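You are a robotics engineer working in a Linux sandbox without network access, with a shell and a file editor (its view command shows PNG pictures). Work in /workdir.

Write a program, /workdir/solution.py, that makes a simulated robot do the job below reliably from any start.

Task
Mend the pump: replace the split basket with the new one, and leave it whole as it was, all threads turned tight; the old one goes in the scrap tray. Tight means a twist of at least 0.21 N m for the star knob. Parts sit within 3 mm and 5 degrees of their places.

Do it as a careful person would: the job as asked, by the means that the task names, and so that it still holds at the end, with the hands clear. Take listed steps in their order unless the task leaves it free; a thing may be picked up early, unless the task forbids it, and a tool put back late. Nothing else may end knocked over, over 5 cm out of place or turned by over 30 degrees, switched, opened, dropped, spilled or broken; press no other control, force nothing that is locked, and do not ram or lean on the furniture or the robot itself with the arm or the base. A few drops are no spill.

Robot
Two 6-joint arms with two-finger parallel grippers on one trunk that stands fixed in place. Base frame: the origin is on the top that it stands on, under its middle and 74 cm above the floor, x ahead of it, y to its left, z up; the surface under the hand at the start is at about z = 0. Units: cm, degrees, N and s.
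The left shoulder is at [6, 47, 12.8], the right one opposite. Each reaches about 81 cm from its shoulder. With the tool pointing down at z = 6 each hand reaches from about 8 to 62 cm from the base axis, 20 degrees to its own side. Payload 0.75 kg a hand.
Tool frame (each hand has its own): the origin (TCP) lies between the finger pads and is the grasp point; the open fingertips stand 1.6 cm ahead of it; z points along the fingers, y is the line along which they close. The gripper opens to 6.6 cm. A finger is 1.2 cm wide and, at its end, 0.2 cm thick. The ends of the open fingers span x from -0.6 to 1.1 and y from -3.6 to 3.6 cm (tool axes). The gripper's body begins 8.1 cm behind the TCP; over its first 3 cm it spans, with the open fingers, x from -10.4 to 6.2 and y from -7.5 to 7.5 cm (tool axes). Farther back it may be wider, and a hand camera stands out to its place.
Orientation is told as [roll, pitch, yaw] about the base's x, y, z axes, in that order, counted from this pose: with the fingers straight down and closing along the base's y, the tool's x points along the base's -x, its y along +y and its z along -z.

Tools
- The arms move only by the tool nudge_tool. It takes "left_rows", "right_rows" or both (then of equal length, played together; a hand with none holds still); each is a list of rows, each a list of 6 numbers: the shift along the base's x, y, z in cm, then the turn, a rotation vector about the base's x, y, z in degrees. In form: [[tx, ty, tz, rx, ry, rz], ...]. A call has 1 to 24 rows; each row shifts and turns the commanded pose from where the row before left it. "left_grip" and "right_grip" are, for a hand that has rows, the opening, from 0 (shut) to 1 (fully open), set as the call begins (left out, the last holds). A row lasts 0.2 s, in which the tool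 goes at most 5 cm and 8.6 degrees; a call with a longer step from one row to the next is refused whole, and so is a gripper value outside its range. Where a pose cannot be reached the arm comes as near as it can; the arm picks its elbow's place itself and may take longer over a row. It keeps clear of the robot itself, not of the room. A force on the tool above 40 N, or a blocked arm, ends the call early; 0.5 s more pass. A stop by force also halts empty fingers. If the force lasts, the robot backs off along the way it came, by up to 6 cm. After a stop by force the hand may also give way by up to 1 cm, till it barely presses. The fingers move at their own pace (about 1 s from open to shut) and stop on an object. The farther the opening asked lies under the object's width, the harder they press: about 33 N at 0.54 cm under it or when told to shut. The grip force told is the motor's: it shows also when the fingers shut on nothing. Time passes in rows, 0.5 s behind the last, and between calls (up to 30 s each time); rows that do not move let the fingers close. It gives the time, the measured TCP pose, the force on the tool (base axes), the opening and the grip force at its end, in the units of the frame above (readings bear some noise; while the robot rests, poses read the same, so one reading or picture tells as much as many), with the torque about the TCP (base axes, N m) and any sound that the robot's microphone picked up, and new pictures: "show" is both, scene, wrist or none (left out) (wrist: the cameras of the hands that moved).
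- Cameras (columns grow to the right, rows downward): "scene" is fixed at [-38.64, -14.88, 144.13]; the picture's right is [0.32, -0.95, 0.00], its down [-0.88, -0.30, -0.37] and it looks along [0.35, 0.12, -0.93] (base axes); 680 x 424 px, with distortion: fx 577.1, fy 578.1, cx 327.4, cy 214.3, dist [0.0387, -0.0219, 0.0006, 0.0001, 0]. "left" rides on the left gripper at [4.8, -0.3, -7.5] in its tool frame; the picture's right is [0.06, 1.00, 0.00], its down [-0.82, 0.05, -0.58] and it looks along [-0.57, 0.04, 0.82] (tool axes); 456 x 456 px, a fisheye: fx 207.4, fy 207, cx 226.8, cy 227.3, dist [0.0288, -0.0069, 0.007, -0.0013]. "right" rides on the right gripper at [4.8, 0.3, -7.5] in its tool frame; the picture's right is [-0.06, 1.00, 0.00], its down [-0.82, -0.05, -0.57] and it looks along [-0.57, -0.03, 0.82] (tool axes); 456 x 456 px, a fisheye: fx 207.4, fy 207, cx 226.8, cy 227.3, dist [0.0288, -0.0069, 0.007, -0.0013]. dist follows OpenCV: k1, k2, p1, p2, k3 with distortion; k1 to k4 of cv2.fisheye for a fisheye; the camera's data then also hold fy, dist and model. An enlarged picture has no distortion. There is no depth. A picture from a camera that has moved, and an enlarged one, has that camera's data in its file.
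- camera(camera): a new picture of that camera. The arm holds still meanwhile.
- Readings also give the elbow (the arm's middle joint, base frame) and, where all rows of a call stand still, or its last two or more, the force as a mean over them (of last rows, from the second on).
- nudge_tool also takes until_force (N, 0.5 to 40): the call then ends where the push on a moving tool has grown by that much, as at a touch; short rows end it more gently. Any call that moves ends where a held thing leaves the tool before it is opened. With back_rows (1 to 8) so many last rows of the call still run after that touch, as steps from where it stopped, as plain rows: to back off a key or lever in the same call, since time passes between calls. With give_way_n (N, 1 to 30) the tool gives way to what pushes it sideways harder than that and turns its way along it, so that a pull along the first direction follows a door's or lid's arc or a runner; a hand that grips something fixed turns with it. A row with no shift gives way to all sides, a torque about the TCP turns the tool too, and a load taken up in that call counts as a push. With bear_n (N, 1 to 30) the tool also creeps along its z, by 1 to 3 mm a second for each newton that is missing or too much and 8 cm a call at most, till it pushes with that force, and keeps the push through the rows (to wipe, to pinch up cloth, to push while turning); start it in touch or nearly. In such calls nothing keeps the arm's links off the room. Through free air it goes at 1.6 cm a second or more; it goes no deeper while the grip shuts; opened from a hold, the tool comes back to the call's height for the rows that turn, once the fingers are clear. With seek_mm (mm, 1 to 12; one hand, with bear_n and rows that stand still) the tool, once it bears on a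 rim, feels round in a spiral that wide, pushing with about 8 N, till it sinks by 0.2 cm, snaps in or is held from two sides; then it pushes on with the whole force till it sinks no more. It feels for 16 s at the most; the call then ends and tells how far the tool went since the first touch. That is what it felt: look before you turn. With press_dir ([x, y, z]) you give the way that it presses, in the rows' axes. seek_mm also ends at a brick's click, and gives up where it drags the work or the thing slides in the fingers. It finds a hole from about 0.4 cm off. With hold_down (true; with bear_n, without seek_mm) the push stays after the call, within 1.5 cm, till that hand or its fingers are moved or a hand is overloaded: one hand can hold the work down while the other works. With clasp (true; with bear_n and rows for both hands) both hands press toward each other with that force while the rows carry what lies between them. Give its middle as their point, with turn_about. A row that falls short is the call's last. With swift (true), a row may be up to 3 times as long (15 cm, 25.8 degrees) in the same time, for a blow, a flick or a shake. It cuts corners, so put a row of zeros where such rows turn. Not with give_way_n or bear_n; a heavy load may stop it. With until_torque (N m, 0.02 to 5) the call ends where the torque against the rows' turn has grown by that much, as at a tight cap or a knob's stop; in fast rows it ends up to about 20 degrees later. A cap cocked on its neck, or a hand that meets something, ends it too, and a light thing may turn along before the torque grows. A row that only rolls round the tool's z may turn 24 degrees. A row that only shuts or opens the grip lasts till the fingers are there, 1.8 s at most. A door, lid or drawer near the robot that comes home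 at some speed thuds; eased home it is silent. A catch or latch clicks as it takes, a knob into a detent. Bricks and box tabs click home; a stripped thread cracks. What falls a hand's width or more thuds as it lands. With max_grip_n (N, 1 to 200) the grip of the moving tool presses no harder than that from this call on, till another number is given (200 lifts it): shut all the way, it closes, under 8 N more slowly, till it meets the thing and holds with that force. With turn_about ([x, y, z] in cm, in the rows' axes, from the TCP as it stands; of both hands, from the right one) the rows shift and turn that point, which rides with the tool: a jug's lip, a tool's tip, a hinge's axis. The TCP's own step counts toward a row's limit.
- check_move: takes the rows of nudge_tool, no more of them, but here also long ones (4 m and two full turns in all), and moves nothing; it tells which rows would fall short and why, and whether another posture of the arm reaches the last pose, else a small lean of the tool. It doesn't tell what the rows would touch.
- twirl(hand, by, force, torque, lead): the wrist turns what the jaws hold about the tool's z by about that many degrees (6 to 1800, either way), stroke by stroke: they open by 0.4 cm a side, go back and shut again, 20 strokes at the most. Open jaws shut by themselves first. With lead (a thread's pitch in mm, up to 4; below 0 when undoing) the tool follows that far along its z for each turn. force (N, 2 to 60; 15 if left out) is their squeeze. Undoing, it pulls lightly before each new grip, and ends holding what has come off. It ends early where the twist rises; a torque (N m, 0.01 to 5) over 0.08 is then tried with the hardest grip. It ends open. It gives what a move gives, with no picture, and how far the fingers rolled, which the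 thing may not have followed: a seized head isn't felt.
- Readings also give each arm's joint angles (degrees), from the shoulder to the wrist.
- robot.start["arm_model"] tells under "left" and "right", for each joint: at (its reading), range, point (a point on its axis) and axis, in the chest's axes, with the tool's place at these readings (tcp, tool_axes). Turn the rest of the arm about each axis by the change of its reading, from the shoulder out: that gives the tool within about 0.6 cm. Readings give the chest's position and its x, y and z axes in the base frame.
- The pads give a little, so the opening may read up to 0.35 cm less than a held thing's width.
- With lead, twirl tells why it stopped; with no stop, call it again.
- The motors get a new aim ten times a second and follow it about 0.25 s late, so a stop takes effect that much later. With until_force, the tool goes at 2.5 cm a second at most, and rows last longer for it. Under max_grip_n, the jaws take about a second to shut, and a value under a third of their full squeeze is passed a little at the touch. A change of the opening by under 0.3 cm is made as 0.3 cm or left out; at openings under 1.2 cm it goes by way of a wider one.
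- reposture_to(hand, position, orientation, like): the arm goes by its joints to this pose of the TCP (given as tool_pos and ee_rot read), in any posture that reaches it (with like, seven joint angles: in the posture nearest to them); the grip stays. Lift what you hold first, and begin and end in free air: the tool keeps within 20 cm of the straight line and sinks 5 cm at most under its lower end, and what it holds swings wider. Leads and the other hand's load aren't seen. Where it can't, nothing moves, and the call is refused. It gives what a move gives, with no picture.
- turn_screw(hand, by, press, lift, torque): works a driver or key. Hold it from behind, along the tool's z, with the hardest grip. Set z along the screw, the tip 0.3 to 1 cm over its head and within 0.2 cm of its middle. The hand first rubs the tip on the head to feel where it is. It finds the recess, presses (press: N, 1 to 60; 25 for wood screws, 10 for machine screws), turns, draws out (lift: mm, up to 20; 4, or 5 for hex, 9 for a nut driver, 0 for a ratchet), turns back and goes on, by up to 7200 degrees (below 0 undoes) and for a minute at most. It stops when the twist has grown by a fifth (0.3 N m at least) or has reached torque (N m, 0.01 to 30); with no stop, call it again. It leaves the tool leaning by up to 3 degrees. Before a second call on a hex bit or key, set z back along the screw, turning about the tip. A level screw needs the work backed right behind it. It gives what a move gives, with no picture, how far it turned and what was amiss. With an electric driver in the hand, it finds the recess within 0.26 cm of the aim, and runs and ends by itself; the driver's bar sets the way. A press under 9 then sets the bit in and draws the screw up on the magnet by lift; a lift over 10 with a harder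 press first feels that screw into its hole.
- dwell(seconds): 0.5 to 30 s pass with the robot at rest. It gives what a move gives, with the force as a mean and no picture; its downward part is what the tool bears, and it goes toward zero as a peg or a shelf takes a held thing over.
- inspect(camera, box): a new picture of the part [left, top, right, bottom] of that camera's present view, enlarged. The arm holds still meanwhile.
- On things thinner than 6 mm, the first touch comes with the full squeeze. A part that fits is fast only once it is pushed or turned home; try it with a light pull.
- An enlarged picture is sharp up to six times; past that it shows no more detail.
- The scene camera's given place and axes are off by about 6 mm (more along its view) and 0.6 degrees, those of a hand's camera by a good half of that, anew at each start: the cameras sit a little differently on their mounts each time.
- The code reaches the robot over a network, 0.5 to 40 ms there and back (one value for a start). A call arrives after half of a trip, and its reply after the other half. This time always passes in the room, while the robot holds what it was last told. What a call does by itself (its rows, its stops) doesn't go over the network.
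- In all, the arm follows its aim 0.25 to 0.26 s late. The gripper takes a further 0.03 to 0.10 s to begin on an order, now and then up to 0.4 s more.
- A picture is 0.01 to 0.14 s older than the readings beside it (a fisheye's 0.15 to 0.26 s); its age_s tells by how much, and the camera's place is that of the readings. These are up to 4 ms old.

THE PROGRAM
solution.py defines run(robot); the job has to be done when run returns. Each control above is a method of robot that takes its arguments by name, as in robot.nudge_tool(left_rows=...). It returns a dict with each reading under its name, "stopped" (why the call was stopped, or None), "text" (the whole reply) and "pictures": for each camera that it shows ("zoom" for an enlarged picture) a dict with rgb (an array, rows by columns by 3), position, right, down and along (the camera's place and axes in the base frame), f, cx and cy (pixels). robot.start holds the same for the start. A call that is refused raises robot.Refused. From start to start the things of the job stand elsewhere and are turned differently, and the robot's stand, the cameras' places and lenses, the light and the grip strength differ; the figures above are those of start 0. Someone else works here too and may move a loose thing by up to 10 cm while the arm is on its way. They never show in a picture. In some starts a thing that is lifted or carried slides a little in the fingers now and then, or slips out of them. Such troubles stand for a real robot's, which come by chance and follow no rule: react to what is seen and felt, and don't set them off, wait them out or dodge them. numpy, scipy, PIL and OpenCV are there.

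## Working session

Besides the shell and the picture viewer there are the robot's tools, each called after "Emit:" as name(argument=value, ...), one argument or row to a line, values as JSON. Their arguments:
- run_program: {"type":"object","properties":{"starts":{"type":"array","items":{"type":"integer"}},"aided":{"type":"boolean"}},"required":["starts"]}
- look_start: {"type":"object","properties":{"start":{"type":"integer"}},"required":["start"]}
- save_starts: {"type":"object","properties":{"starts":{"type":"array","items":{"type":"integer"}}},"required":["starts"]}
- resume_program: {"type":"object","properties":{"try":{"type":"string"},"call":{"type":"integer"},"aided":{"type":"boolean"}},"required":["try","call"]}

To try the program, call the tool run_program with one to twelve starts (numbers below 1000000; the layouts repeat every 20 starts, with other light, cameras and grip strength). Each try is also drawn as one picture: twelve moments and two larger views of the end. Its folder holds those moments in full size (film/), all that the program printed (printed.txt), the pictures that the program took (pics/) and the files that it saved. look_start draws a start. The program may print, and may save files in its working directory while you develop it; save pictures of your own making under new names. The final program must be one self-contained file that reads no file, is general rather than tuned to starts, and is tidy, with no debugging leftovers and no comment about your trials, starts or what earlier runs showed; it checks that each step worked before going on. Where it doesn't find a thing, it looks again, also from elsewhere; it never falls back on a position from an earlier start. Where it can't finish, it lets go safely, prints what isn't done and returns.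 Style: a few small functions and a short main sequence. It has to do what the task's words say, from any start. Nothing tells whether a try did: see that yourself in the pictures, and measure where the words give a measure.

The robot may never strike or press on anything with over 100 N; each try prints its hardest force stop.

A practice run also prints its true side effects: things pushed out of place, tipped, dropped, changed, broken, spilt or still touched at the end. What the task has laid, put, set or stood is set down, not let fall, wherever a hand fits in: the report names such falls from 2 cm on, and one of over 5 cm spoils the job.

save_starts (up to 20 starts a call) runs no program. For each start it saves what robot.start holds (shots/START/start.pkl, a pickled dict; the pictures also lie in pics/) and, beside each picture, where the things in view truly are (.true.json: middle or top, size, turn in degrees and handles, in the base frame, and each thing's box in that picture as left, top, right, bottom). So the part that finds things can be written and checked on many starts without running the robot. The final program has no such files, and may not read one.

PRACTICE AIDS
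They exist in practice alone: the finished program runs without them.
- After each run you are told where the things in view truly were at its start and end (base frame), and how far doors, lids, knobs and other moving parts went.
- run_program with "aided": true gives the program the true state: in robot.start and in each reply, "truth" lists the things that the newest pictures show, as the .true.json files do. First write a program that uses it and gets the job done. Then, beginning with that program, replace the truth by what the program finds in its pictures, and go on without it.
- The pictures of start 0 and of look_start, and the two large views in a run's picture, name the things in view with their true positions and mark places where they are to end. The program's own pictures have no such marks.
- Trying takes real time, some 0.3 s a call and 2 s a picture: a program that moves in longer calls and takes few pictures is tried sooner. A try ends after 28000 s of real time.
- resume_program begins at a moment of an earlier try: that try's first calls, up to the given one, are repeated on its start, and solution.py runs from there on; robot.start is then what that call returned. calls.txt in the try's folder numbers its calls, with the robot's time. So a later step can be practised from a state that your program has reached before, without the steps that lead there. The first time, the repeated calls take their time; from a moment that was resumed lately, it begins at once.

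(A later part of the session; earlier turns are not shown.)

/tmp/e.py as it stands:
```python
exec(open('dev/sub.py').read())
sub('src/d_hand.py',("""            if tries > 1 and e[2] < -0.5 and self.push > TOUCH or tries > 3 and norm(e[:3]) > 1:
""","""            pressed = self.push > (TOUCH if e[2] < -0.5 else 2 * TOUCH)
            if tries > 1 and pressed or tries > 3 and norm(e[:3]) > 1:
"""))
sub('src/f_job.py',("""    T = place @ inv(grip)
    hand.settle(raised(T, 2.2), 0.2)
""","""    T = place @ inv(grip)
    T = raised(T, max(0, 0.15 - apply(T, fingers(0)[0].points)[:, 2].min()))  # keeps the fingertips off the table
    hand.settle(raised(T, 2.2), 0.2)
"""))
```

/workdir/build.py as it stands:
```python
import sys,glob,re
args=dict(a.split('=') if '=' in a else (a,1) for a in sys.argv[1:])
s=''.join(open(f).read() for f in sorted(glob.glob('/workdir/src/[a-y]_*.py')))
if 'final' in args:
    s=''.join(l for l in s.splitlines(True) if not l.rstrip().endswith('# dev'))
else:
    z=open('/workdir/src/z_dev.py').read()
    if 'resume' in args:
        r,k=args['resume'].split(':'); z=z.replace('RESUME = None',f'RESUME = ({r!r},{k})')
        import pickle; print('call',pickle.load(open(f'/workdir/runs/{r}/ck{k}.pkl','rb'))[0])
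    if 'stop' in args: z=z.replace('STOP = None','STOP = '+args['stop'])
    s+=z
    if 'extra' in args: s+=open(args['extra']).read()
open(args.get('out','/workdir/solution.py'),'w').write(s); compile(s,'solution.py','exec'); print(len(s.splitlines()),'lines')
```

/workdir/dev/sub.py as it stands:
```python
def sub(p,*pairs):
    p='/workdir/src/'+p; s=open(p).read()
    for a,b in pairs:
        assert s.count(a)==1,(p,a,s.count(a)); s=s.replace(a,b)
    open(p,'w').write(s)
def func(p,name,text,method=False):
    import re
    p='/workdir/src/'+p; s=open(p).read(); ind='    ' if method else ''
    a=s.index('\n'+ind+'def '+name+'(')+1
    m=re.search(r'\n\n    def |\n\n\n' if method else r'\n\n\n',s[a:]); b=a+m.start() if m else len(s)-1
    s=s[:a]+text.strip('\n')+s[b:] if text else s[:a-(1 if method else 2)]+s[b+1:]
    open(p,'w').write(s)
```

Emit:
run_program(
  starts=[100,101,102,103,104,105,106,107,108,109,110,111],
)

```text
start 100: the program ran to its end; ended at 940 s after 699 calls; force stops 0; side effects: none; picture: runs/034_start100/film.png
truly, at the start (base frame, cm): new basket middle [4.8, 16.5, 4.0], turned -175.0 degrees; strainer lid middle [16.0, -1.0, 14.4], turned -90.0 degrees; star knob middle [16.0, 5.8, 15.1], turned -90.0 degrees; star knob middle [16.0, -7.8, 15.1], turned -90.0 degrees; poolpump scrap top [10.4, -25.5, 0.4], turned -95.0 degrees; pool pump leaflet middle [39.7, 31.5, 13.3], turned -88.0 degrees; pool pump middle [26.4, -1.0, 7.3], turned -90.0 degrees; garden sliding door middle [41.7, 76.3, 39.4], slid to 125.0 (shut 0.0, open 125.0); scrap tray middle [10.4, -25.5, 1.4], turned -95.0 degrees
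truly, at the end (base frame, cm): strainer lid middle [15.9, -0.8, 14.4], turned -91.0 degrees; star knob middle [16.0, 5.9, 15.1], turned 59.0 degrees; star knob middle [16.0, -7.7, 15.1], turned -124.0 degrees; split basket middle [10.6, -25.5, 4.4], turned -90.0 degrees; poolpump scrap top [10.4, -25.5, 0.4], turned -95.0 degrees; pool pump leaflet middle [39.7, 31.5, 13.3], turned -88.0 degrees; scrap tray middle [10.4, -25.5, 1.4], turned -95.0 degrees; garden sliding door middle [41.7, 76.3, 39.4], slid to 125.0 (shut 0.0, open 125.0)
truly, parts that move: garden sliding door slides from 0 (shut) to 1250 (open) mm: 1250 at the start, 1250 to 1250 on the way, 1250 at the end
The pump is mended.
t 940 cpu 64 calls 699 pics 70

start 101: the program ran to its end; ended at 840 s after 647 calls; force stops 0; side effects: none; picture: runs/034_start101/film.png
truly, at the start (base frame, cm): new basket middle [15.8, 19.9, 4.0], turned -2.0 degrees; strainer lid middle [16.0, -1.0, 14.4], turned -90.0 degrees; star knob middle [16.0, 5.8, 15.1], turned -90.0 degrees; star knob middle [16.0, -7.8, 15.1], turned -90.0 degrees; poolpump scrap top [21.5, -28.3, 0.4], turned -115.0 degrees; pool pump middle [26.4, -1.0, 7.3], turned -90.0 degrees; scrap tray middle [21.5, -28.3, 1.4], turned -115.0 degrees; pool pump leaflet middle [45.2, 32.8, 13.3], turned -91.0 degrees
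truly, at the end (base frame, cm): strainer lid middle [16.1, -1.1, 14.4], turned -90.0 degrees; star knob middle [16.0, 5.8, 15.1], turned -104.0 degrees; star knob middle [16.0, -7.8, 15.1], turned 62.0 degrees; split basket middle [21.4, -28.0, 4.4], turned -106.0 degrees; poolpump scrap top [21.5, -28.3, 0.4], turned -115.0 degrees; pool pump leaflet middle [45.2, 32.8, 13.3], turned -91.0 degrees; scrap tray middle [21.5, -28.3, 1.4], turned -115.0 degrees; garden sliding door middle [41.7, 76.3, 39.4], slid to 125.0 (shut 0.0, open 125.0)
truly, parts that move: garden sliding door slides from 0 (shut) to 1250 (open) mm: 1250 at the start, 1250 to 1250 on the way, 1250 at the end
The pump is mended.
t 840 cpu 29 calls 647 pics 59

start 102: the program ran to its end; ended at 1011 s after 774 calls; force stops 2, the hardest at 68 N; side effects: none; picture: runs/034_start102/film.png
truly, at the start (base frame, cm): new basket middle [17.7, 25.3, 4.0], turned -154.0 degrees; strainer lid middle [16.0, 4.0, 14.4], turned -90.0 degrees; star knob middle [16.0, 10.8, 15.1], turned -90.0 degrees; star knob middle [16.0, -2.8, 15.1], turned -90.0 degrees; poolpump scrap top [21.4, -23.8, 0.4], turned -71.0 degrees; pool pump middle [26.4, 4.0, 7.3], turned -90.0 degrees; pool pump leaflet middle [46.3, 37.1, 13.3], turned -97.0 degrees; scrap tray middle [21.4, -23.8, 1.4], turned -71.0 degrees
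truly, at the end (base frame, cm): strainer lid middle [15.9, 3.9, 14.4], turned -89.0 degrees; star knob middle [15.8, 10.7, 15.1], turned 74.0 degrees; star knob middle [16.1, -2.9, 15.1], turned 135.0 degrees; split basket middle [21.3, -23.6, 4.4], turned -106.0 degrees; poolpump scrap top [21.4, -23.8, 0.4], turned -71.0 degrees; pool pump leaflet middle [46.3, 37.1, 13.3], turned -97.0 degrees; scrap tray middle [21.4, -23.8, 1.4], turned -71.0 degrees; pool pump middle [26.4, 4.1, 7.3], turned -89.0 degrees
Trouble: the left hand was stopped: stopped in row 1 (left hand): the force on the tool passed its limit at 68 N (the readings are from after the stop); the commanded pose is now the measured one.
Trouble: the fingers did not close on the right star knob.
Trouble: the right hand was stopped: stopped in row 1 (right hand): the force on the tool passed its limit at 42 N (the readings are from after the stop); the commanded pose is now the measured one.
The pump is mended.
t 1012 cpu 71 calls 774 pics 72

start 103: the program ran to its end; ended at 889 s after 610 calls; force stops 6, the hardest at 45 N; side effects: none; picture: runs/034_start103/film.png
truly, at the start (base frame, cm): new basket middle [27.9, 27.8, 4.0], turned 133.0 degrees; strainer lid middle [26.0, 4.0, 14.4], turned -90.0 degrees; star knob middle [26.0, 10.8, 15.1], turned -90.0 degrees; star knob middle [26.0, -2.8, 15.1], turned -90.0 degrees; poolpump scrap top [33.8, -20.9, 0.4], turned -72.0 degrees; pool pump middle [36.4, 4.0, 7.3], turned -90.0 degrees; pool pump leaflet middle [55.1, 38.1, 13.3], turned -93.0 degrees; scrap tray middle [33.8, -20.9, 1.4], turned -72.0 degrees
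truly, at the end (base frame, cm): strainer lid middle [27.7, 9.1, 14.4], turned -101.0 degrees; star knob middle [29.0, 15.9, 15.6], turned -59.0 degrees; star knob middle [15.0, -21.5, 1.8], turned -29.0 degrees; split basket middle [34.2, -20.8, 4.4], turned -120.0 degrees; poolpump scrap top [33.8, -20.9, 0.4], turned -72.0 degrees; scrap tray middle [33.8, -20.9, 1.4], turned -72.0 degrees; pool pump leaflet middle [55.1, 38.1, 13.3], turned -93.0 degrees; pool pump middle [37.8, 7.1, 7.3], turned -101.0 degrees
truly, parts that move: garden sliding door slides from 0 (shut) to 1250 (open) mm: 1250 at the start, 1250 to 1250 on the way, 1250 at the end
Trouble: the left hand was stopped: stopped in row 2 (left hand): the arm was blocked (hand on something outside); the commanded pose is now the measured one.
Trouble: the pump was not where it had been.
Trouble: the left star knob slipped out of the fingers.
Trouble: the left hand was stopped: stopped in row 2 (left hand): the force on the tool passed its limit at 40 N (the readings are from after the stop); the commanded pose is now the measured one.
Trouble: the left hand was stopped: stopped in row 2 (left hand): the force on the tool passed its limit at 40 N (the readings are from after the stop); the commanded pose is now the measured one.
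Trouble: the left hand was stopped: stopped in row 2 (left hand): the force on the tool passed its limit at 40 N (the readings are from after the stop); the commanded pose is now the measured one.
Trouble: the left star knob slipped out of the fingers.
Trouble: the left hand was stopped: stopped in row 2 (left hand): the force on the tool passed its limit at 40 N (the readings are from after the stop); the commanded pose is now the measured one.
Trouble: the left star knob slipped out of the fingers.
Stopped: the left star knob could not be moved. Not done: fit the left star knob, fit the right star knob.
t 889 cpu 237 calls 610 pics 69

start 104: the program ran to its end; ended at 997 s after 718 calls; force stops 0; side effects: none; picture: runs/034_start104/film.png
truly, at the start (base frame, cm): new basket middle [29.7, 30.3, 4.0], turned 27.0 degrees; strainer lid middle [26.0, 4.0, 14.4], turned -90.0 degrees; star knob middle [26.0, 10.8, 15.1], turned -90.0 degrees; star knob middle [26.0, -2.8, 15.1], turned -90.0 degrees; poolpump scrap top [39.5, -26.5, 0.4], turned -94.0 degrees; pool pump middle [36.4, 4.0, 7.3], turned -90.0 degrees; pool pump leaflet middle [52.2, 38.8, 13.3], turned -75.0 degrees; scrap tray middle [39.5, -26.5, 1.4], turned -94.0 degrees
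truly, at the end (base frame, cm): new basket middle [29.7, 30.3, 4.0], turned 27.0 degrees; strainer lid middle [2.5, 21.2, 2.6], turned -179.0 degrees; star knob middle [16.7, 30.3, 1.8], turned 30.0 degrees; star knob middle [16.2, -20.7, 1.8], turned -29.0 degrees; split basket middle [39.7, -26.4, 4.4], turned -135.0 degrees; pool pump leaflet middle [52.2, 38.8, 13.3], turned -75.0 degrees; scrap tray middle [39.5, -26.5, 1.4], turned -94.0 degrees
Trouble: the split basket does not stay where it was put.
Trouble: the split basket does not stay in sight.
Trouble: the split basket does not stay in sight.
Trouble: the split basket does not stay in sight.
Trouble: the split basket does not stay in sight.
Trouble: the split basket does not stay in sight.
Trouble: the split basket does not stay in sight.
Trouble: the split basket does not stay in sight.
Trouble: the split basket does not stay in sight.
Stopped: the split basket could not be moved. Not done: scrap the split basket, fit the new basket, fit the lid, fit the left star knob, fit the right star knob.
t 997 cpu 98 calls 718 pics 137

start 105: the program ran to its end; ended at 1436 s after 1006 calls; force stops 0; side effects: poolpump split was dropped, not set down; picture: runs/034_start105/film.png
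truly, at the start (base frame, cm): new basket middle [9.5, 12.2, 4.0], turned -49.0 degrees; strainer lid middle [26.0, -6.0, 14.4], turned -90.0 degrees; star knob middle [26.0, 0.8, 15.1], turned -90.0 degrees; star knob middle [26.0, -12.8, 15.1], turned -90.0 degrees; poolpump scrap top [30.5, -37.9, 0.4], turned -74.0 degrees; scrap tray middle [30.5, -37.9, 1.4], turned -74.0 degrees; garden sliding door middle [51.7, 71.3, 39.4], slid to 125.0 (shut 0.0, open 125.0); pool pump middle [36.4, -6.0, 7.3], turned -90.0 degrees; pool pump leaflet middle [56.9, 27.7, 13.3], turned -92.0 degrees
truly, at the end (base frame, cm): new basket middle [9.5, 12.2, 4.0], turned -49.0 degrees; strainer lid middle [7.5, -21.5, 2.6], turned 4.0 degrees; star knob middle [18.8, 24.5, 1.8], turned 60.0 degrees; star knob middle [21.6, -29.0, 1.5], turned -75.0 degrees; split basket middle [20.2, -24.3, 4.3], turned 98.0 degrees; poolpump scrap top [30.6, -38.0, 0.4], turned -74.0 degrees; scrap tray middle [30.6, -38.0, 1.4], turned -74.0 degrees; pool pump leaflet middle [56.9, 27.7, 13.3], turned -92.0 degrees; pool pump middle [36.3, -6.3, 7.3], turned -89.0 degrees; garden sliding door middle [51.7, 71.3, 39.4], slid to 125.0 (shut 0.0, open 125.0)
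truly, parts that move: garden sliding door slides from 0 (shut) to 1250 (open) mm: 1250 at the start, 1250 to 1250 on the way, 1250 at the end
Trouble: the left star knob slipped out of the fingers.
Trouble: the pump was not where it had been.
Trouble: the split basket does not stay where it was put.
Trouble: the split basket does not stay in sight.
Trouble: the split basket does not stay in sight.
Trouble: the split basket does not stay in sight.
Trouble: the split basket does not stay in sight.
Trouble: the split basket does not stay in sight.
Trouble: the split basket does not stay in sight.
Trouble: the split basket does not stay in sight.
Trouble: the split basket does not stay in sight.
Stopped: the split basket could not be moved. Not done: scrap the split basket, fit the new basket, fit the lid, fit the left star knob, fit the right star knob.
t 1436 cpu 191 calls 1006 pics 193

start 106: the program ran to its end; ended at 854 s after 650 calls; force stops 0; side effects: none; picture: runs/034_start106/film.png
truly, at the start (base frame, cm): new basket middle [5.0, 11.5, 4.0], turned 180.0 degrees; strainer lid middle [21.0, -1.0, 14.4], turned -90.0 degrees; star knob middle [21.0, 5.8, 15.1], turned -90.0 degrees; star knob middle [21.0, -7.8, 15.1], turned -90.0 degrees; poolpump scrap top [25.5, -24.5, 0.4], turned -93.0 degrees; pool pump middle [31.4, -1.0, 7.3], turned -90.0 degrees; scrap tray middle [25.5, -24.5, 1.4], turned -93.0 degrees; pool pump leaflet middle [42.7, 33.3, 13.3], turned -93.0 degrees
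truly, at the end (base frame, cm): strainer lid middle [21.1, -1.0, 14.4], turned -90.0 degrees; star knob middle [21.0, 5.8, 15.1], turned -108.0 degrees; star knob middle [21.0, -7.8, 15.1], turned 68.0 degrees; split basket middle [25.4, -24.3, 4.4], turned -120.0 degrees; poolpump scrap top [25.5, -24.5, 0.4], turned -93.0 degrees; pool pump leaflet middle [42.7, 33.3, 13.3], turned -93.0 degrees; scrap tray middle [25.5, -24.5, 1.4], turned -93.0 degrees
truly, parts that move: garden sliding door slides from 0 (shut) to 1250 (open) mm: 1250 at the start, 1250 to 1250 on the way, 1250 at the end
The pump is mended.
t 854 cpu 32 calls 650 pics 60

start 107: the program ran to its end; ended at 827 s after 631 calls; force stops 0; side effects: none; picture: runs/034_start107/film.png
truly, at the start (base frame, cm): new basket middle [12.8, 26.2, 4.0], turned 132.0 degrees; strainer lid middle [16.0, 4.0, 14.4], turned -90.0 degrees; star knob middle [16.0, 10.8, 15.1], turned -90.0 degrees; star knob middle [16.0, -2.8, 15.1], turned -90.0 degrees; poolpump scrap top [28.9, -28.5, 0.4], turned -100.0 degrees; pool pump leaflet middle [39.7, 36.2, 13.3], turned -78.0 degrees; pool pump middle [26.4, 4.0, 7.3], turned -90.0 degrees; scrap tray middle [28.9, -28.5, 1.4], turned -100.0 degrees
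truly, at the end (base frame, cm): strainer lid middle [15.9, 3.9, 14.4], turned -90.0 degrees; star knob middle [16.0, 10.8, 15.1], turned 55.0 degrees; star knob middle [16.0, -2.8, 15.1], turned 76.0 degrees; split basket middle [29.2, -28.2, 4.4], turned -135.0 degrees; poolpump scrap top [28.9, -28.5, 0.4], turned -100.0 degrees; pool pump leaflet middle [39.7, 36.2, 13.3], turned -78.0 degrees; scrap tray middle [28.9, -28.5, 1.4], turned -100.0 degrees; pool pump middle [26.4, 4.0, 7.3], turned -90.0 degrees
The pump is mended.
t 827 cpu 35 calls 631 pics 62

start 108: the program ran to its end; ended at 876 s after 674 calls; force stops 0; side effects: none; picture: runs/034_start108/film.png
truly, at the start (base frame, cm): new basket middle [27.8, 17.1, 4.0], turned 2.0 degrees; strainer lid middle [21.0, -6.0, 14.4], turned -90.0 degrees; star knob middle [21.0, 0.8, 15.1], turned -90.0 degrees; star knob middle [21.0, -12.8, 15.1], turned -90.0 degrees; poolpump scrap top [33.6, -27.5, 0.4], turned -112.0 degrees; pool pump middle [31.4, -6.0, 7.3], turned -90.0 degrees; scrap tray middle [33.6, -27.5, 1.4], turned -112.0 degrees; pool pump leaflet middle [52.7, 26.3, 13.3], turned -87.0 degrees
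truly, at the end (base frame, cm): strainer lid middle [21.1, -6.0, 14.4], turned -90.0 degrees; star knob middle [21.0, 0.8, 15.1], turned -101.0 degrees; star knob middle [21.0, -12.8, 15.1], turned 61.0 degrees; split basket middle [33.7, -27.5, 4.4], turned -136.0 degrees; poolpump scrap top [33.6, -27.5, 0.4], turned -112.0 degrees; scrap tray middle [33.6, -27.5, 1.4], turned -112.0 degrees; pool pump leaflet middle [52.7, 26.3, 13.3], turned -87.0 degrees; garden sliding door middle [46.7, 71.3, 39.4], slid to 125.0 (shut 0.0, open 125.0); pool pump middle [31.4, -6.0, 7.3], turned -90.0 degrees
truly, parts that move: garden sliding door slides from 0 (shut) to 1250 (open) mm: 1250 at the start, 1250 to 1250 on the way, 1250 at the end
The pump is mended.
t 876 cpu 31 calls 674 pics 59

start 109: the program ran to its end; ended at 827 s after 644 calls; force stops 0; side effects: none; picture: runs/034_start109/film.png
truly, at the start (base frame, cm): new basket middle [27.0, 36.4, 4.0], turned -112.0 degrees; strainer lid middle [26.0, 9.0, 14.4], turned -90.0 degrees; star knob middle [26.0, 15.8, 15.1], turned -90.0 degrees; star knob middle [26.0, 2.2, 15.1], turned -90.0 degrees; poolpump scrap top [15.9, -12.1, 0.4], turned -104.0 degrees; pool pump middle [36.4, 9.0, 7.3], turned -90.0 degrees; pool pump leaflet middle [54.9, 41.7, 13.3], turned -88.0 degrees
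truly, at the end (base frame, cm): strainer lid middle [26.0, 8.9, 14.4], turned -90.0 degrees; star knob middle [26.0, 15.8, 15.1], turned 133.0 degrees; star knob middle [26.0, 2.2, 15.1], turned 120.0 degrees; split basket middle [16.1, -12.1, 4.4], turned -91.0 degrees; poolpump scrap top [15.9, -12.1, 0.4], turned -104.0 degrees; pool pump leaflet middle [54.9, 41.7, 13.3], turned -88.0 degrees; scrap tray middle [15.9, -12.1, 1.4], turned -104.0 degrees; pool pump middle [36.4, 9.0, 7.3], turned -90.0 degrees
The pump is mended.
t 828 cpu 34 calls 644 pics 61

start 110: the program ran to its end; ended at 832 s after 668 calls; force stops 0; side effects: none; picture: runs/034_start110/film.png
truly, at the start (base frame, cm): new basket middle [20.4, 20.5, 4.0], turned 70.0 degrees; strainer lid middle [26.0, 4.0, 14.4], turned -90.0 degrees; star knob middle [26.0, 10.8, 15.1], turned -90.0 degrees; star knob middle [26.0, -2.8, 15.1], turned -90.0 degrees; poolpump scrap top [15.1, -17.1, 0.4], turned -92.0 degrees; pool pump middle [36.4, 4.0, 7.3], turned -90.0 degrees; pool pump leaflet middle [56.1, 39.1, 13.3], turned -81.0 degrees
truly, at the end (base frame, cm): strainer lid middle [26.0, 4.1, 14.4], turned -90.0 degrees; star knob middle [26.0, 10.8, 15.1], turned 134.0 degrees; star knob middle [26.0, -2.8, 15.1], turned 16.0 degrees; split basket middle [15.4, -17.2, 4.4], turned -92.0 degrees; poolpump scrap top [15.1, -17.1, 0.4], turned -92.0 degrees; pool pump leaflet middle [56.1, 39.1, 13.3], turned -81.0 degrees; scrap tray middle [15.1, -17.1, 1.4], turned -92.0 degrees
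The pump is mended.
t 832 cpu 32 calls 668 pics 59

start 111: the program ran to its end; ended at 745 s after 558 calls; force stops 0; side effects: none; picture: runs/034_start111/film.png
truly, at the start (base frame, cm): new basket middle [27.9, 24.0, 4.0], turned -50.0 degrees; strainer lid middle [21.0, -1.0, 14.4], turned -90.0 degrees; star knob middle [21.0, 5.8, 15.1], turned -90.0 degrees; star knob middle [21.0, -7.8, 15.1], turned -90.0 degrees; poolpump scrap top [24.3, -26.0, 0.4], turned -121.0 degrees; pool pump middle [31.4, -1.0, 7.3], turned -90.0 degrees; scrap tray middle [24.3, -26.0, 1.4], turned -121.0 degrees; pool pump leaflet middle [48.4, 33.0, 13.3], turned -91.0 degrees
truly, at the end (base frame, cm): strainer lid middle [21.0, -1.0, 14.4], turned -90.0 degrees; star knob middle [21.0, 5.7, 15.1], turned 75.0 degrees; star knob middle [6.1, -4.8, 1.8], turned 123.0 degrees; split basket middle [24.2, -26.1, 4.4], turned -121.0 degrees; poolpump scrap top [24.3, -26.0, 0.4], turned -121.0 degrees; pool pump leaflet middle [48.4, 33.0, 13.3], turned -91.0 degrees; scrap tray middle [24.3, -26.0, 1.4], turned -121.0 degrees; garden sliding door middle [46.7, 76.3, 39.4], slid to 125.0 (shut 0.0, open 125.0)
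truly, parts that move: garden sliding door slides from 0 (shut) to 1250 (open) mm: 1250 at the start, 1250 to 1250 on the way, 1250 at the end
Trouble: the right hand cannot get at the right star knob's place.
Trouble: the right hand cannot get at the right star knob's place.
Trouble: the right hand cannot get at the right star knob's place.
Trouble: the right hand cannot get at the right star knob's place.
Trouble: the right hand cannot get at the right star knob's place.
Trouble: the right hand cannot get at the right star knob's place.
Trouble: the right hand cannot get at the right star knob's place.
Trouble: the right hand cannot get at the right star knob's place.
Trouble: the right hand cannot get at the right star knob's place.
Stopped: the right star knob could not be moved. Not done: fit the right star knob.
t 745 cpu 72 calls 558 pics 58
```

```bash
cd /workdir; sed -i "s#'src/#'#" /tmp/e.py; python3 /tmp/e.py; f=runs/034_start104/log.txt; n=$(grep -n "STEP 4" $f | cut -d: -f1); sed -n "$n,$((n+60))p" $f | cut -c1-200
```

```text
 322 404.2 === STEP 4 scrap the split basket
 322 404.2 transfer right split basket
 325 410.5   take right split basket
 325 410.5     approach right split basket
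 326 410.5       easiest -> (26.09 3.61 6.70 y75 t0.0) (2.46 0.00 6.77 y-0 t20.0) tool (26.09 3.61 13.90 y75 t20.0) q [67. 25. 75.  6. 60. -9.]
 329 416.3       see_pump -> True q0.96 pic32 tool (-0.07 0.15 17.69 y76 t19.9)
 329 416.3       measure right split basket -> (26.13 3.58 6.74 y75 t0.4) 0.70 pic32 d [ 0.   -0.01  0.04 -0.26 -0.3   0.  ]
 330 417.2     settle ->  e [ 0.05  0.07  0.1   0.11 -0.09  0.1 ]
 332 418.6     settle ->  e [ 0.02  0.01  0.15  0.37  0.05 -0.12]
 333 419.8     close_on ->  w 1.63 (0.07 0.02 14.05 y75 t20.3)
 334 420.9     shift -> 7.81 
 336 422.3     measure right split basket -> (26.25 3.63 17.03 y74 t1.1) 0.77 pic33 d [ 0.03  0.   -0.12  0.06 -1.14 -0.09]
 336 422.3     see_load -> True off [ 0.15 -0.01  0.08 -0.03 -1.14  0.11]
 336 422.3   scrap right
 337 422.3     easiest -> (39.43 -27.03 0.40 y30 t0.0) (2.47 0.00 6.89 y0 t18.9) tool (39.52 -26.97 7.72 y30 t18.9) q [ 31.   2. 120.   2.  38.  -0.]
 340 428.2     locate scrap tray pic34 1 [0.93] (39.22 -27.14 0.00 y85 t0.0) tilt 0
 340 428.2     stand right (39.43 -27.03 0.40 y30 t0.0)
 342 429.7       measure right split basket -> (39.44 -27.01 5.39 y30 t0.4) 0.65 pic35 d [ 0.02 -0.   -0.03 -0.06 -0.1   0.09]
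 342 429.7       see_load -> True off [ 0.15 -0.    0.11  0.   -1.23  0.  ]
 343 430.7       settle ->  e [-0.14  0.07  0.1  -0.09  0.34  0.04]
 348 434.4       shift -> -0.00 
 348 434.4       sink -> 0.70 e [ 0.01  0.    0.69  0.24 -0.28 -0.15] F [0.4, -0.4, -2.0]
 349 435.6       let_go ->  
 350 436.5       shift -> 4.39 
 351 437.2       locate split basket pic36 1 [0.62] False
 351 437.2       find split basket
 351 437.2         locate split basket pic36 2 [0.1  0.07] False
 351 437.2         locate split basket pic36 2 [0.08 0.01] False
 355 442.9         locate split basket pic37 3 [0.17 0.03 0.03] False
 355 442.9         locate split basket pic37 6 [0.74 0.25 0.15 0.05] (24.23 -1.23 12.62 y30 t0.7) tilt 1
 355 442.9       FAILED stand the split basket does not stay where it was put
 355 442.9     FAILED scrap the split basket does not stay where it was put
 357 445.3   take right split basket
 357 445.3     approach right split basket
 358 445.3       easiest -> (24.23 -1.23 12.62 y75 t0.7) (2.46 0.00 6.77 y-0 t20.0) tool (24.25 -1.31 19.82 y75 t20.6) q [ 67.  12.  82.   6.  64. -10.]
 361 450.1       locate split basket pic38 1 [0.16] False
 361 450.1       find split basket
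 361 450.1         locate split basket pic38 3 [0.13 0.04 0.01] False
 361 450.1         locate split basket pic38 5 [0.55 0.21 0.02 0.01] False
 364 455.5         locate split basket pic39 3 [0.16 0.04 0.03] False
 364 455.5         locate split basket pic39 6 [0.73 0.26 0.15 0.08] (24.23 -1.21 12.59 y30 t0.8) tilt 1
 365 455.5       easiest -> (24.23 -1.21 12.59 y75 t0.8) (2.46 0.00 6.77 y-0 t20.0) tool (24.24 -1.31 19.78 y75 t20.7) q [ 67.  12.  82.   6.  64. -10.]
 368 461.3       locate split basket pic40 1 [0.16] False
 368 461.3       find split basket
 368 461.3         locate split basket pic40 3 [0.11 0.03 0.  ] False
 368 461.3         locate split basket pic40 5 [0.56 0.19 0.02 0.02] False
 371 466.5         locate split basket pic41 3 [0.14 0.04 0.01] False
 371 466.5         locate split basket pic41 6 [0.73 0.3  0.23 0.05] (24.21 -1.30 12.60 y30 t0.5) tilt 1
 372 466.5       easiest -> (24.21 -1.30 12.60 y75 t0.5) (2.46 0.00 6.77 y-0 t20.0) tool (24.23 -1.36 19.79 y75 t20.4) q [ 67.  12.  82.   6.  64. -10.]
 376 473.5       locate split basket pic42 1 [0.16] False
 376 473.5       find split basket
 376 473.5         locate split basket pic42 3 [0.14 0.03 0.01] False
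 376 473.5         locate split basket pic42 5 [0.55 0.22 0.01 0.01] False
 379 478.9         locate split basket pic43 3 [0.09 0.04 0.04] False
 379 478.9         locate split basket pic43 6 [0.73 0.29 0.14 0.04] (24.24 -1.29 12.59 y30 t0.5) tilt 1
 380 478.9       easiest -> (24.24 -1.29 12.59 y75 t0.5) (2.46 0.00 6.77 y-0 t20.0) tool (24.27 -1.35 19.79 y75 t20.4) q [ 67.  12.  82.   6.  64. -10.]
 383 484.2       locate split basket pic44 1 [0.16] False
 383 484.2       find split basket
 383 484.2         locate split basket pic44 3 [0.11 0.04 0.01] False
 383 484.2         locate split basket pic44 5 [0.56 0.19 0.05 0.04] False
 386 489.4         locate split basket pic45 3 [0.19 0.05 0.02] False
```

```bash
cd /workdir; f=runs/034_start105/log.txt; grep -n "STEP\|FAILED\|!!" $f | cut -c1-200 | head -40;  n=$(grep -n "STEP 4" $f | cut -d: -f1); sed -n "$n,$((n+60))p" $f | cut -c1-200
```

```text
1:   0   0.0 === STEP 0 find the things
26:  58  83.2 === STEP 1 take off the left star knob
119: 173 224.7       !! stopped stopped in row 6 (left hand): the held thing left the tool; the commanded pose is now the measured one
122: 175 226.3     FAILED shift the left star knob slipped out of the fingers
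123: 175 226.3     FAILED take the left star knob slipped out of the fingers
131: 187 245.8       FAILED approach the pump was not where it had been
132: 187 245.8     FAILED take the pump was not where it had been
156: 215 296.5 === STEP 2 take off the right star knob
160: 225 310.9   FAILED easiest the right hand cannot get at the right star knob's place
161: 225 310.9   FAILED easiest the right hand cannot get at the right star knob's place
162: 225 310.9   FAILED easiest the right hand cannot get at the right star knob's place
272: 351 461.0 === STEP 3 take off the lid
298: 387 498.3 === STEP 4 scrap the split basket
328: 418 530.7       FAILED stand the split basket does not stay where it was put
329: 418 530.7     FAILED scrap the split basket does not stay where it was put
330: 419 532.3   !! heard: thud
393: 494 644.9       FAILED approach the split basket does not stay in sight
394: 494 644.9     FAILED take the split basket does not stay in sight
427: 535 707.0       !! right hand out of reach, approached as far as the arm can: row 6 (row 6: the arm is stretched; short by 0.6 cm and 0.0 degrees)
458: 574 767.9       FAILED approach the split basket does not stay in sight
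459: 574 767.9     FAILED take the split basket does not stay in sight
513: 635 863.0       FAILED approach the split basket does not stay in sight
514: 635 863.0     FAILED take the split basket does not stay in sight
558: 692 950.4       !! right hand out of reach, approached as far as the arm can: row 6 (row 6: the arm is stretched; short by 0.5 cm and 0.0 degrees)
572: 705 972.7       FAILED approach the split basket does not stay in sight
573: 705 972.7     FAILED take the split basket does not stay in sight
577: 710 982.0       !! right hand out of reach, approached as far as the arm can: row 6 (row 6: the arm is stretched; short by 0.3 cm and 0.0 degrees)
619: 755 1060.7       FAILED approach the split basket does not stay in sight
620: 755 1060.7     FAILED take the split basket does not stay in sight
679: 826 1170.9       FAILED approach the split basket does not stay in sight
680: 826 1170.9     FAILED take the split basket does not stay in sight
747: 913 1303.6       FAILED approach the split basket does not stay in sight
748: 913 1303.6     FAILED take the split basket does not stay in sight
815:1001 1428.4       FAILED approach the split basket does not stay in sight
816:1001 1428.4     FAILED take the split basket does not stay in sight
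820:1004 1433.1   FAILED transfer the split basket could not be moved
 387 498.3 === STEP 4 scrap the split basket
 387 498.3 transfer right split basket
 387 498.3   take right split basket
 387 498.3     approach right split basket
 388 498.3       easiest -> (26.25 -6.47 6.70 y60 t0.0) (0.00 0.00 7.20 y-0 t0.0) tool (26.25 -6.47 13.90 y60 t0.0) q [63. 19. 80.  2. 80.  3.]
 392 504.2       see_pump -> True q0.97 pic35 tool (0.08 0.21 17.65 y59 t0.1)
 392 504.2       measure right split basket -> (26.24 -6.55 6.78 y60 t0.6) 0.84 pic35 d [ 0.03  0.01  0.08  0.3  -0.49  0.  ]
 393 505.1     settle ->  e [-0.02  0.01  0.12  0.1   0.03 -0.11]
 395 506.5     settle ->  e [-0.    0.   -0.05  0.14 -0.08  0.26]
 396 507.6     close_on ->  w 1.55 (-0.00 -0.04 13.67 y60 t0.3)
 397 508.8     shift -> 7.49 
 399 510.4     measure right split basket -> (26.47 -6.33 17.86 y60 t1.5) 0.89 pic36 d [ 0.16  0.02  0.24  0.09 -1.32  0.04]
 399 510.4     see_load -> True off [ 0.01  0.01 -0.24 -0.09 -1.32 -0.04]
 399 510.4   scrap right
 400 510.4     easiest -> (30.81 -38.68 0.40 y15 t0.0) (-0.16 0.02 6.96 y-0 t1.3) tool (30.82 -38.68 7.36 y15 t1.3) q [ 19.  -9. 132.   2.  59.   3.]
 403 516.2     locate scrap tray pic37 1 [0.94] (30.70 -38.35 0.04 y-74 t0.0) tilt 0
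 403 516.2     stand right (30.81 -38.68 0.40 y15 t0.0)
 405 517.7       measure right split basket -> (30.68 -38.84 5.25 y15 t1.1) 0.85 pic38 d [-0.03 -0.01  0.02 -0.08  0.54 -0.1 ]
 405 517.7       see_load -> True off [-0.02  0.01 -0.26 -0.   -0.78  0.06]
 406 518.7       settle ->  e [ 0.1   0.02  0.18 -0.01  0.26  0.02]
 411 522.3       shift -> 0.15 
 411 522.3       sink -> 0.70 e [ 0.15  0.05  0.84  0.16 -0.52  0.14] F [4.4, 0.7, -2.0]
 412 523.4       let_go ->  
 413 524.3       shift -> 4.74 
 414 525.1       locate split basket pic39 1 [0.11] False
 414 525.1       find split basket
 414 525.1         locate split basket pic39 3 [0.14 0.1  0.02] False
 414 525.1         locate split basket pic39 4 [0.44 0.11 0.07 0.  ] False
 418 530.7         locate split basket pic40 3 [0.46 0.38 0.19] False
 418 530.7         locate split basket pic40 6 [0.79 0.62 0.33 0.29] (15.95 19.72 1.91 y15 t7.5) tilt 8
 418 530.7       FAILED stand the split basket does not stay where it was put
 418 530.7     FAILED scrap the split basket does not stay where it was put
 419 532.3   !! heard: thud
 420 533.0   take right split basket
 420 533.0     approach right split basket
 421 533.0       easiest -> (15.95 19.72 1.91 y75 t7.5) (0.00 0.00 7.20 y-0 t0.0) tool (15.75 20.65 9.05 y75 t7.5) q [ 82.  64.  13.   0. 109.  11.]
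 424 538.6       locate split basket pic41 1 [0.15] False
 424 538.6       find split basket
 424 538.6         locate split basket pic41 3 [0.13 0.13 0.09] False
 424 538.6         locate split basket pic41 3 [0.14 0.09 0.05] False
 428 544.9         locate split basket pic42 3 [0.41 0.19 0.12] False
 428 544.9         locate split basket pic42 6 [0.85 0.58 0.56 0.21] (15.92 19.99 1.71 y15 t5.6) tilt 6
 429 544.9       easiest -> (15.92 19.99 1.71 y75 t5.6) (0.00 0.00 7.20 y-0 t0.0) tool (15.75 20.67 8.88 y75 t5.6) q [ 82.  63.  14.   1. 107.  10.]
 432 552.9       locate split basket pic43 1 [0.08] False
 432 552.9       find split basket
 432 552.9         locate split basket pic43 3 [0.11 0.1  0.03] False
 432 552.9         locate split basket pic43 4 [0.33 0.13 0.08 0.05] False
 436 559.4         locate split basket pic44 3 [0.41 0.18 0.12] False
 436 559.4         locate split basket pic44 6 [0.59 0.22 0.18 0.05] False
 439 563.0         locate split basket pic45 3 [0.46 0.05 0.03] False
 439 563.0         locate split basket pic45 6 [0.43 0.18 0.09 0.08] False
 442 567.3         locate split basket pic46 3 [0.3  0.17 0.11] False
 442 567.3         locate split basket pic46 6 [0.74 0.54 0.08 0.07] (16.32 19.88 1.54 y15 t11.4) tilt 11
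 443 567.3       check: right hand would fall short: row 4 (row 4: the arm is stretched; short by 1.1 cm and 0.0 degrees; another posture of the arm reaches the last pose)
 444 567.3       check: right hand would fall short: row 4 (row 4: the arm is stretched; short by 1.3 cm and 1.0 degrees; another posture of the arm reaches the last pose)
 445 567.3       easiest -> (16.32 19.88 1.54 y61 t11.4) (0.00 0.00 7.20 y-0 t0.0) tool (16.10 21.29 8.60 y61 t11.4) q [ 82.  63.  15.   0. 112.  27.]
 448 575.3       locate split basket pic47 1 [0.13] False
 448 575.3       find split basket
 448 575.3         locate split basket pic47 2 [0.05 0.  ] False
 448 575.3         locate split basket pic47 3 [0.17 0.   0.  ] False
 452 581.8         locate split basket pic48 3 [0.41 0.16 0.  ] False
```

```bash
cd /workdir; python3 dev/v.py 4 1 - 034_start104:35,36,37r 034_start105:38,39,39r,40,41r 2>&1 | tail -3; head -c 1500 dev/v.py
```

```text
import sys, pickle, glob, subprocess
from PIL import Image
subprocess.run([sys.executable,'/workdir/build.py','out=/workdir/dev/cur.py'],capture_output=True)
exec(open('/workdir/dev/cur.py').read())
def pics(run): return pickle.load(open(f'/workdir/runs/{run}/pics.pkl','rb'))
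def calls(run): return pickle.load(open(f'/workdir/runs/{run}/calls.pkl','rb'))
def sheet(ims,cols,out='/workdir/pics/m.png',labels=None):
    ims=[np.ascontiguousarray(i) for i in ims]
    h=max(i.shape[0] for i in ims); w=max(i.shape[1] for i in ims); W=np.zeros((h*((len(ims)+cols-1)//cols),w*cols,3),np.uint8)
    for k,i in enumerate(ims):
        if labels: cv2.putText(i,str(labels[k]),(3,14),0,0.5,(255,255,0),1)
        W[k//cols*h:k//cols*h+i.shape[0],k%cols*w:k%cols*w+i.shape[1]]=i
    Image.fromarray(W).save(out)
def draw(p,fits=None,scale=1,box=None):
    im=cv2.resize(p['pic']['rgb'],None,fx=scale,fy=scale,interpolation=cv2.INTER_CUBIC)
    for f in (p['fits'] if fits is None else fits):
        for u,g in zip(f.get('uv',[]),f.get('good',[])):
            cv2.circle(im,tuple(np.round(((u+.5)*scale-.5)*16).astype(int)),12,(0,255,0) if g else (255,0,255),-1,cv2.LINE_AA,4)
    if box: im=im[int(box[1]*scale):int(box[3]*scale),int(box[0]*scale):int(box[2]*scale)]
    return im
def state(p):
    b=revive(p['state'],None); D['bench']=b; h=b.hands[p['side']=='right']; return b,h,View(p['pic'])
if __name__=='__main__' and sys.argv[0].endswith('v.py'):
    # v.py cols scale box|- run:n,n,n ...
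    cols,
```

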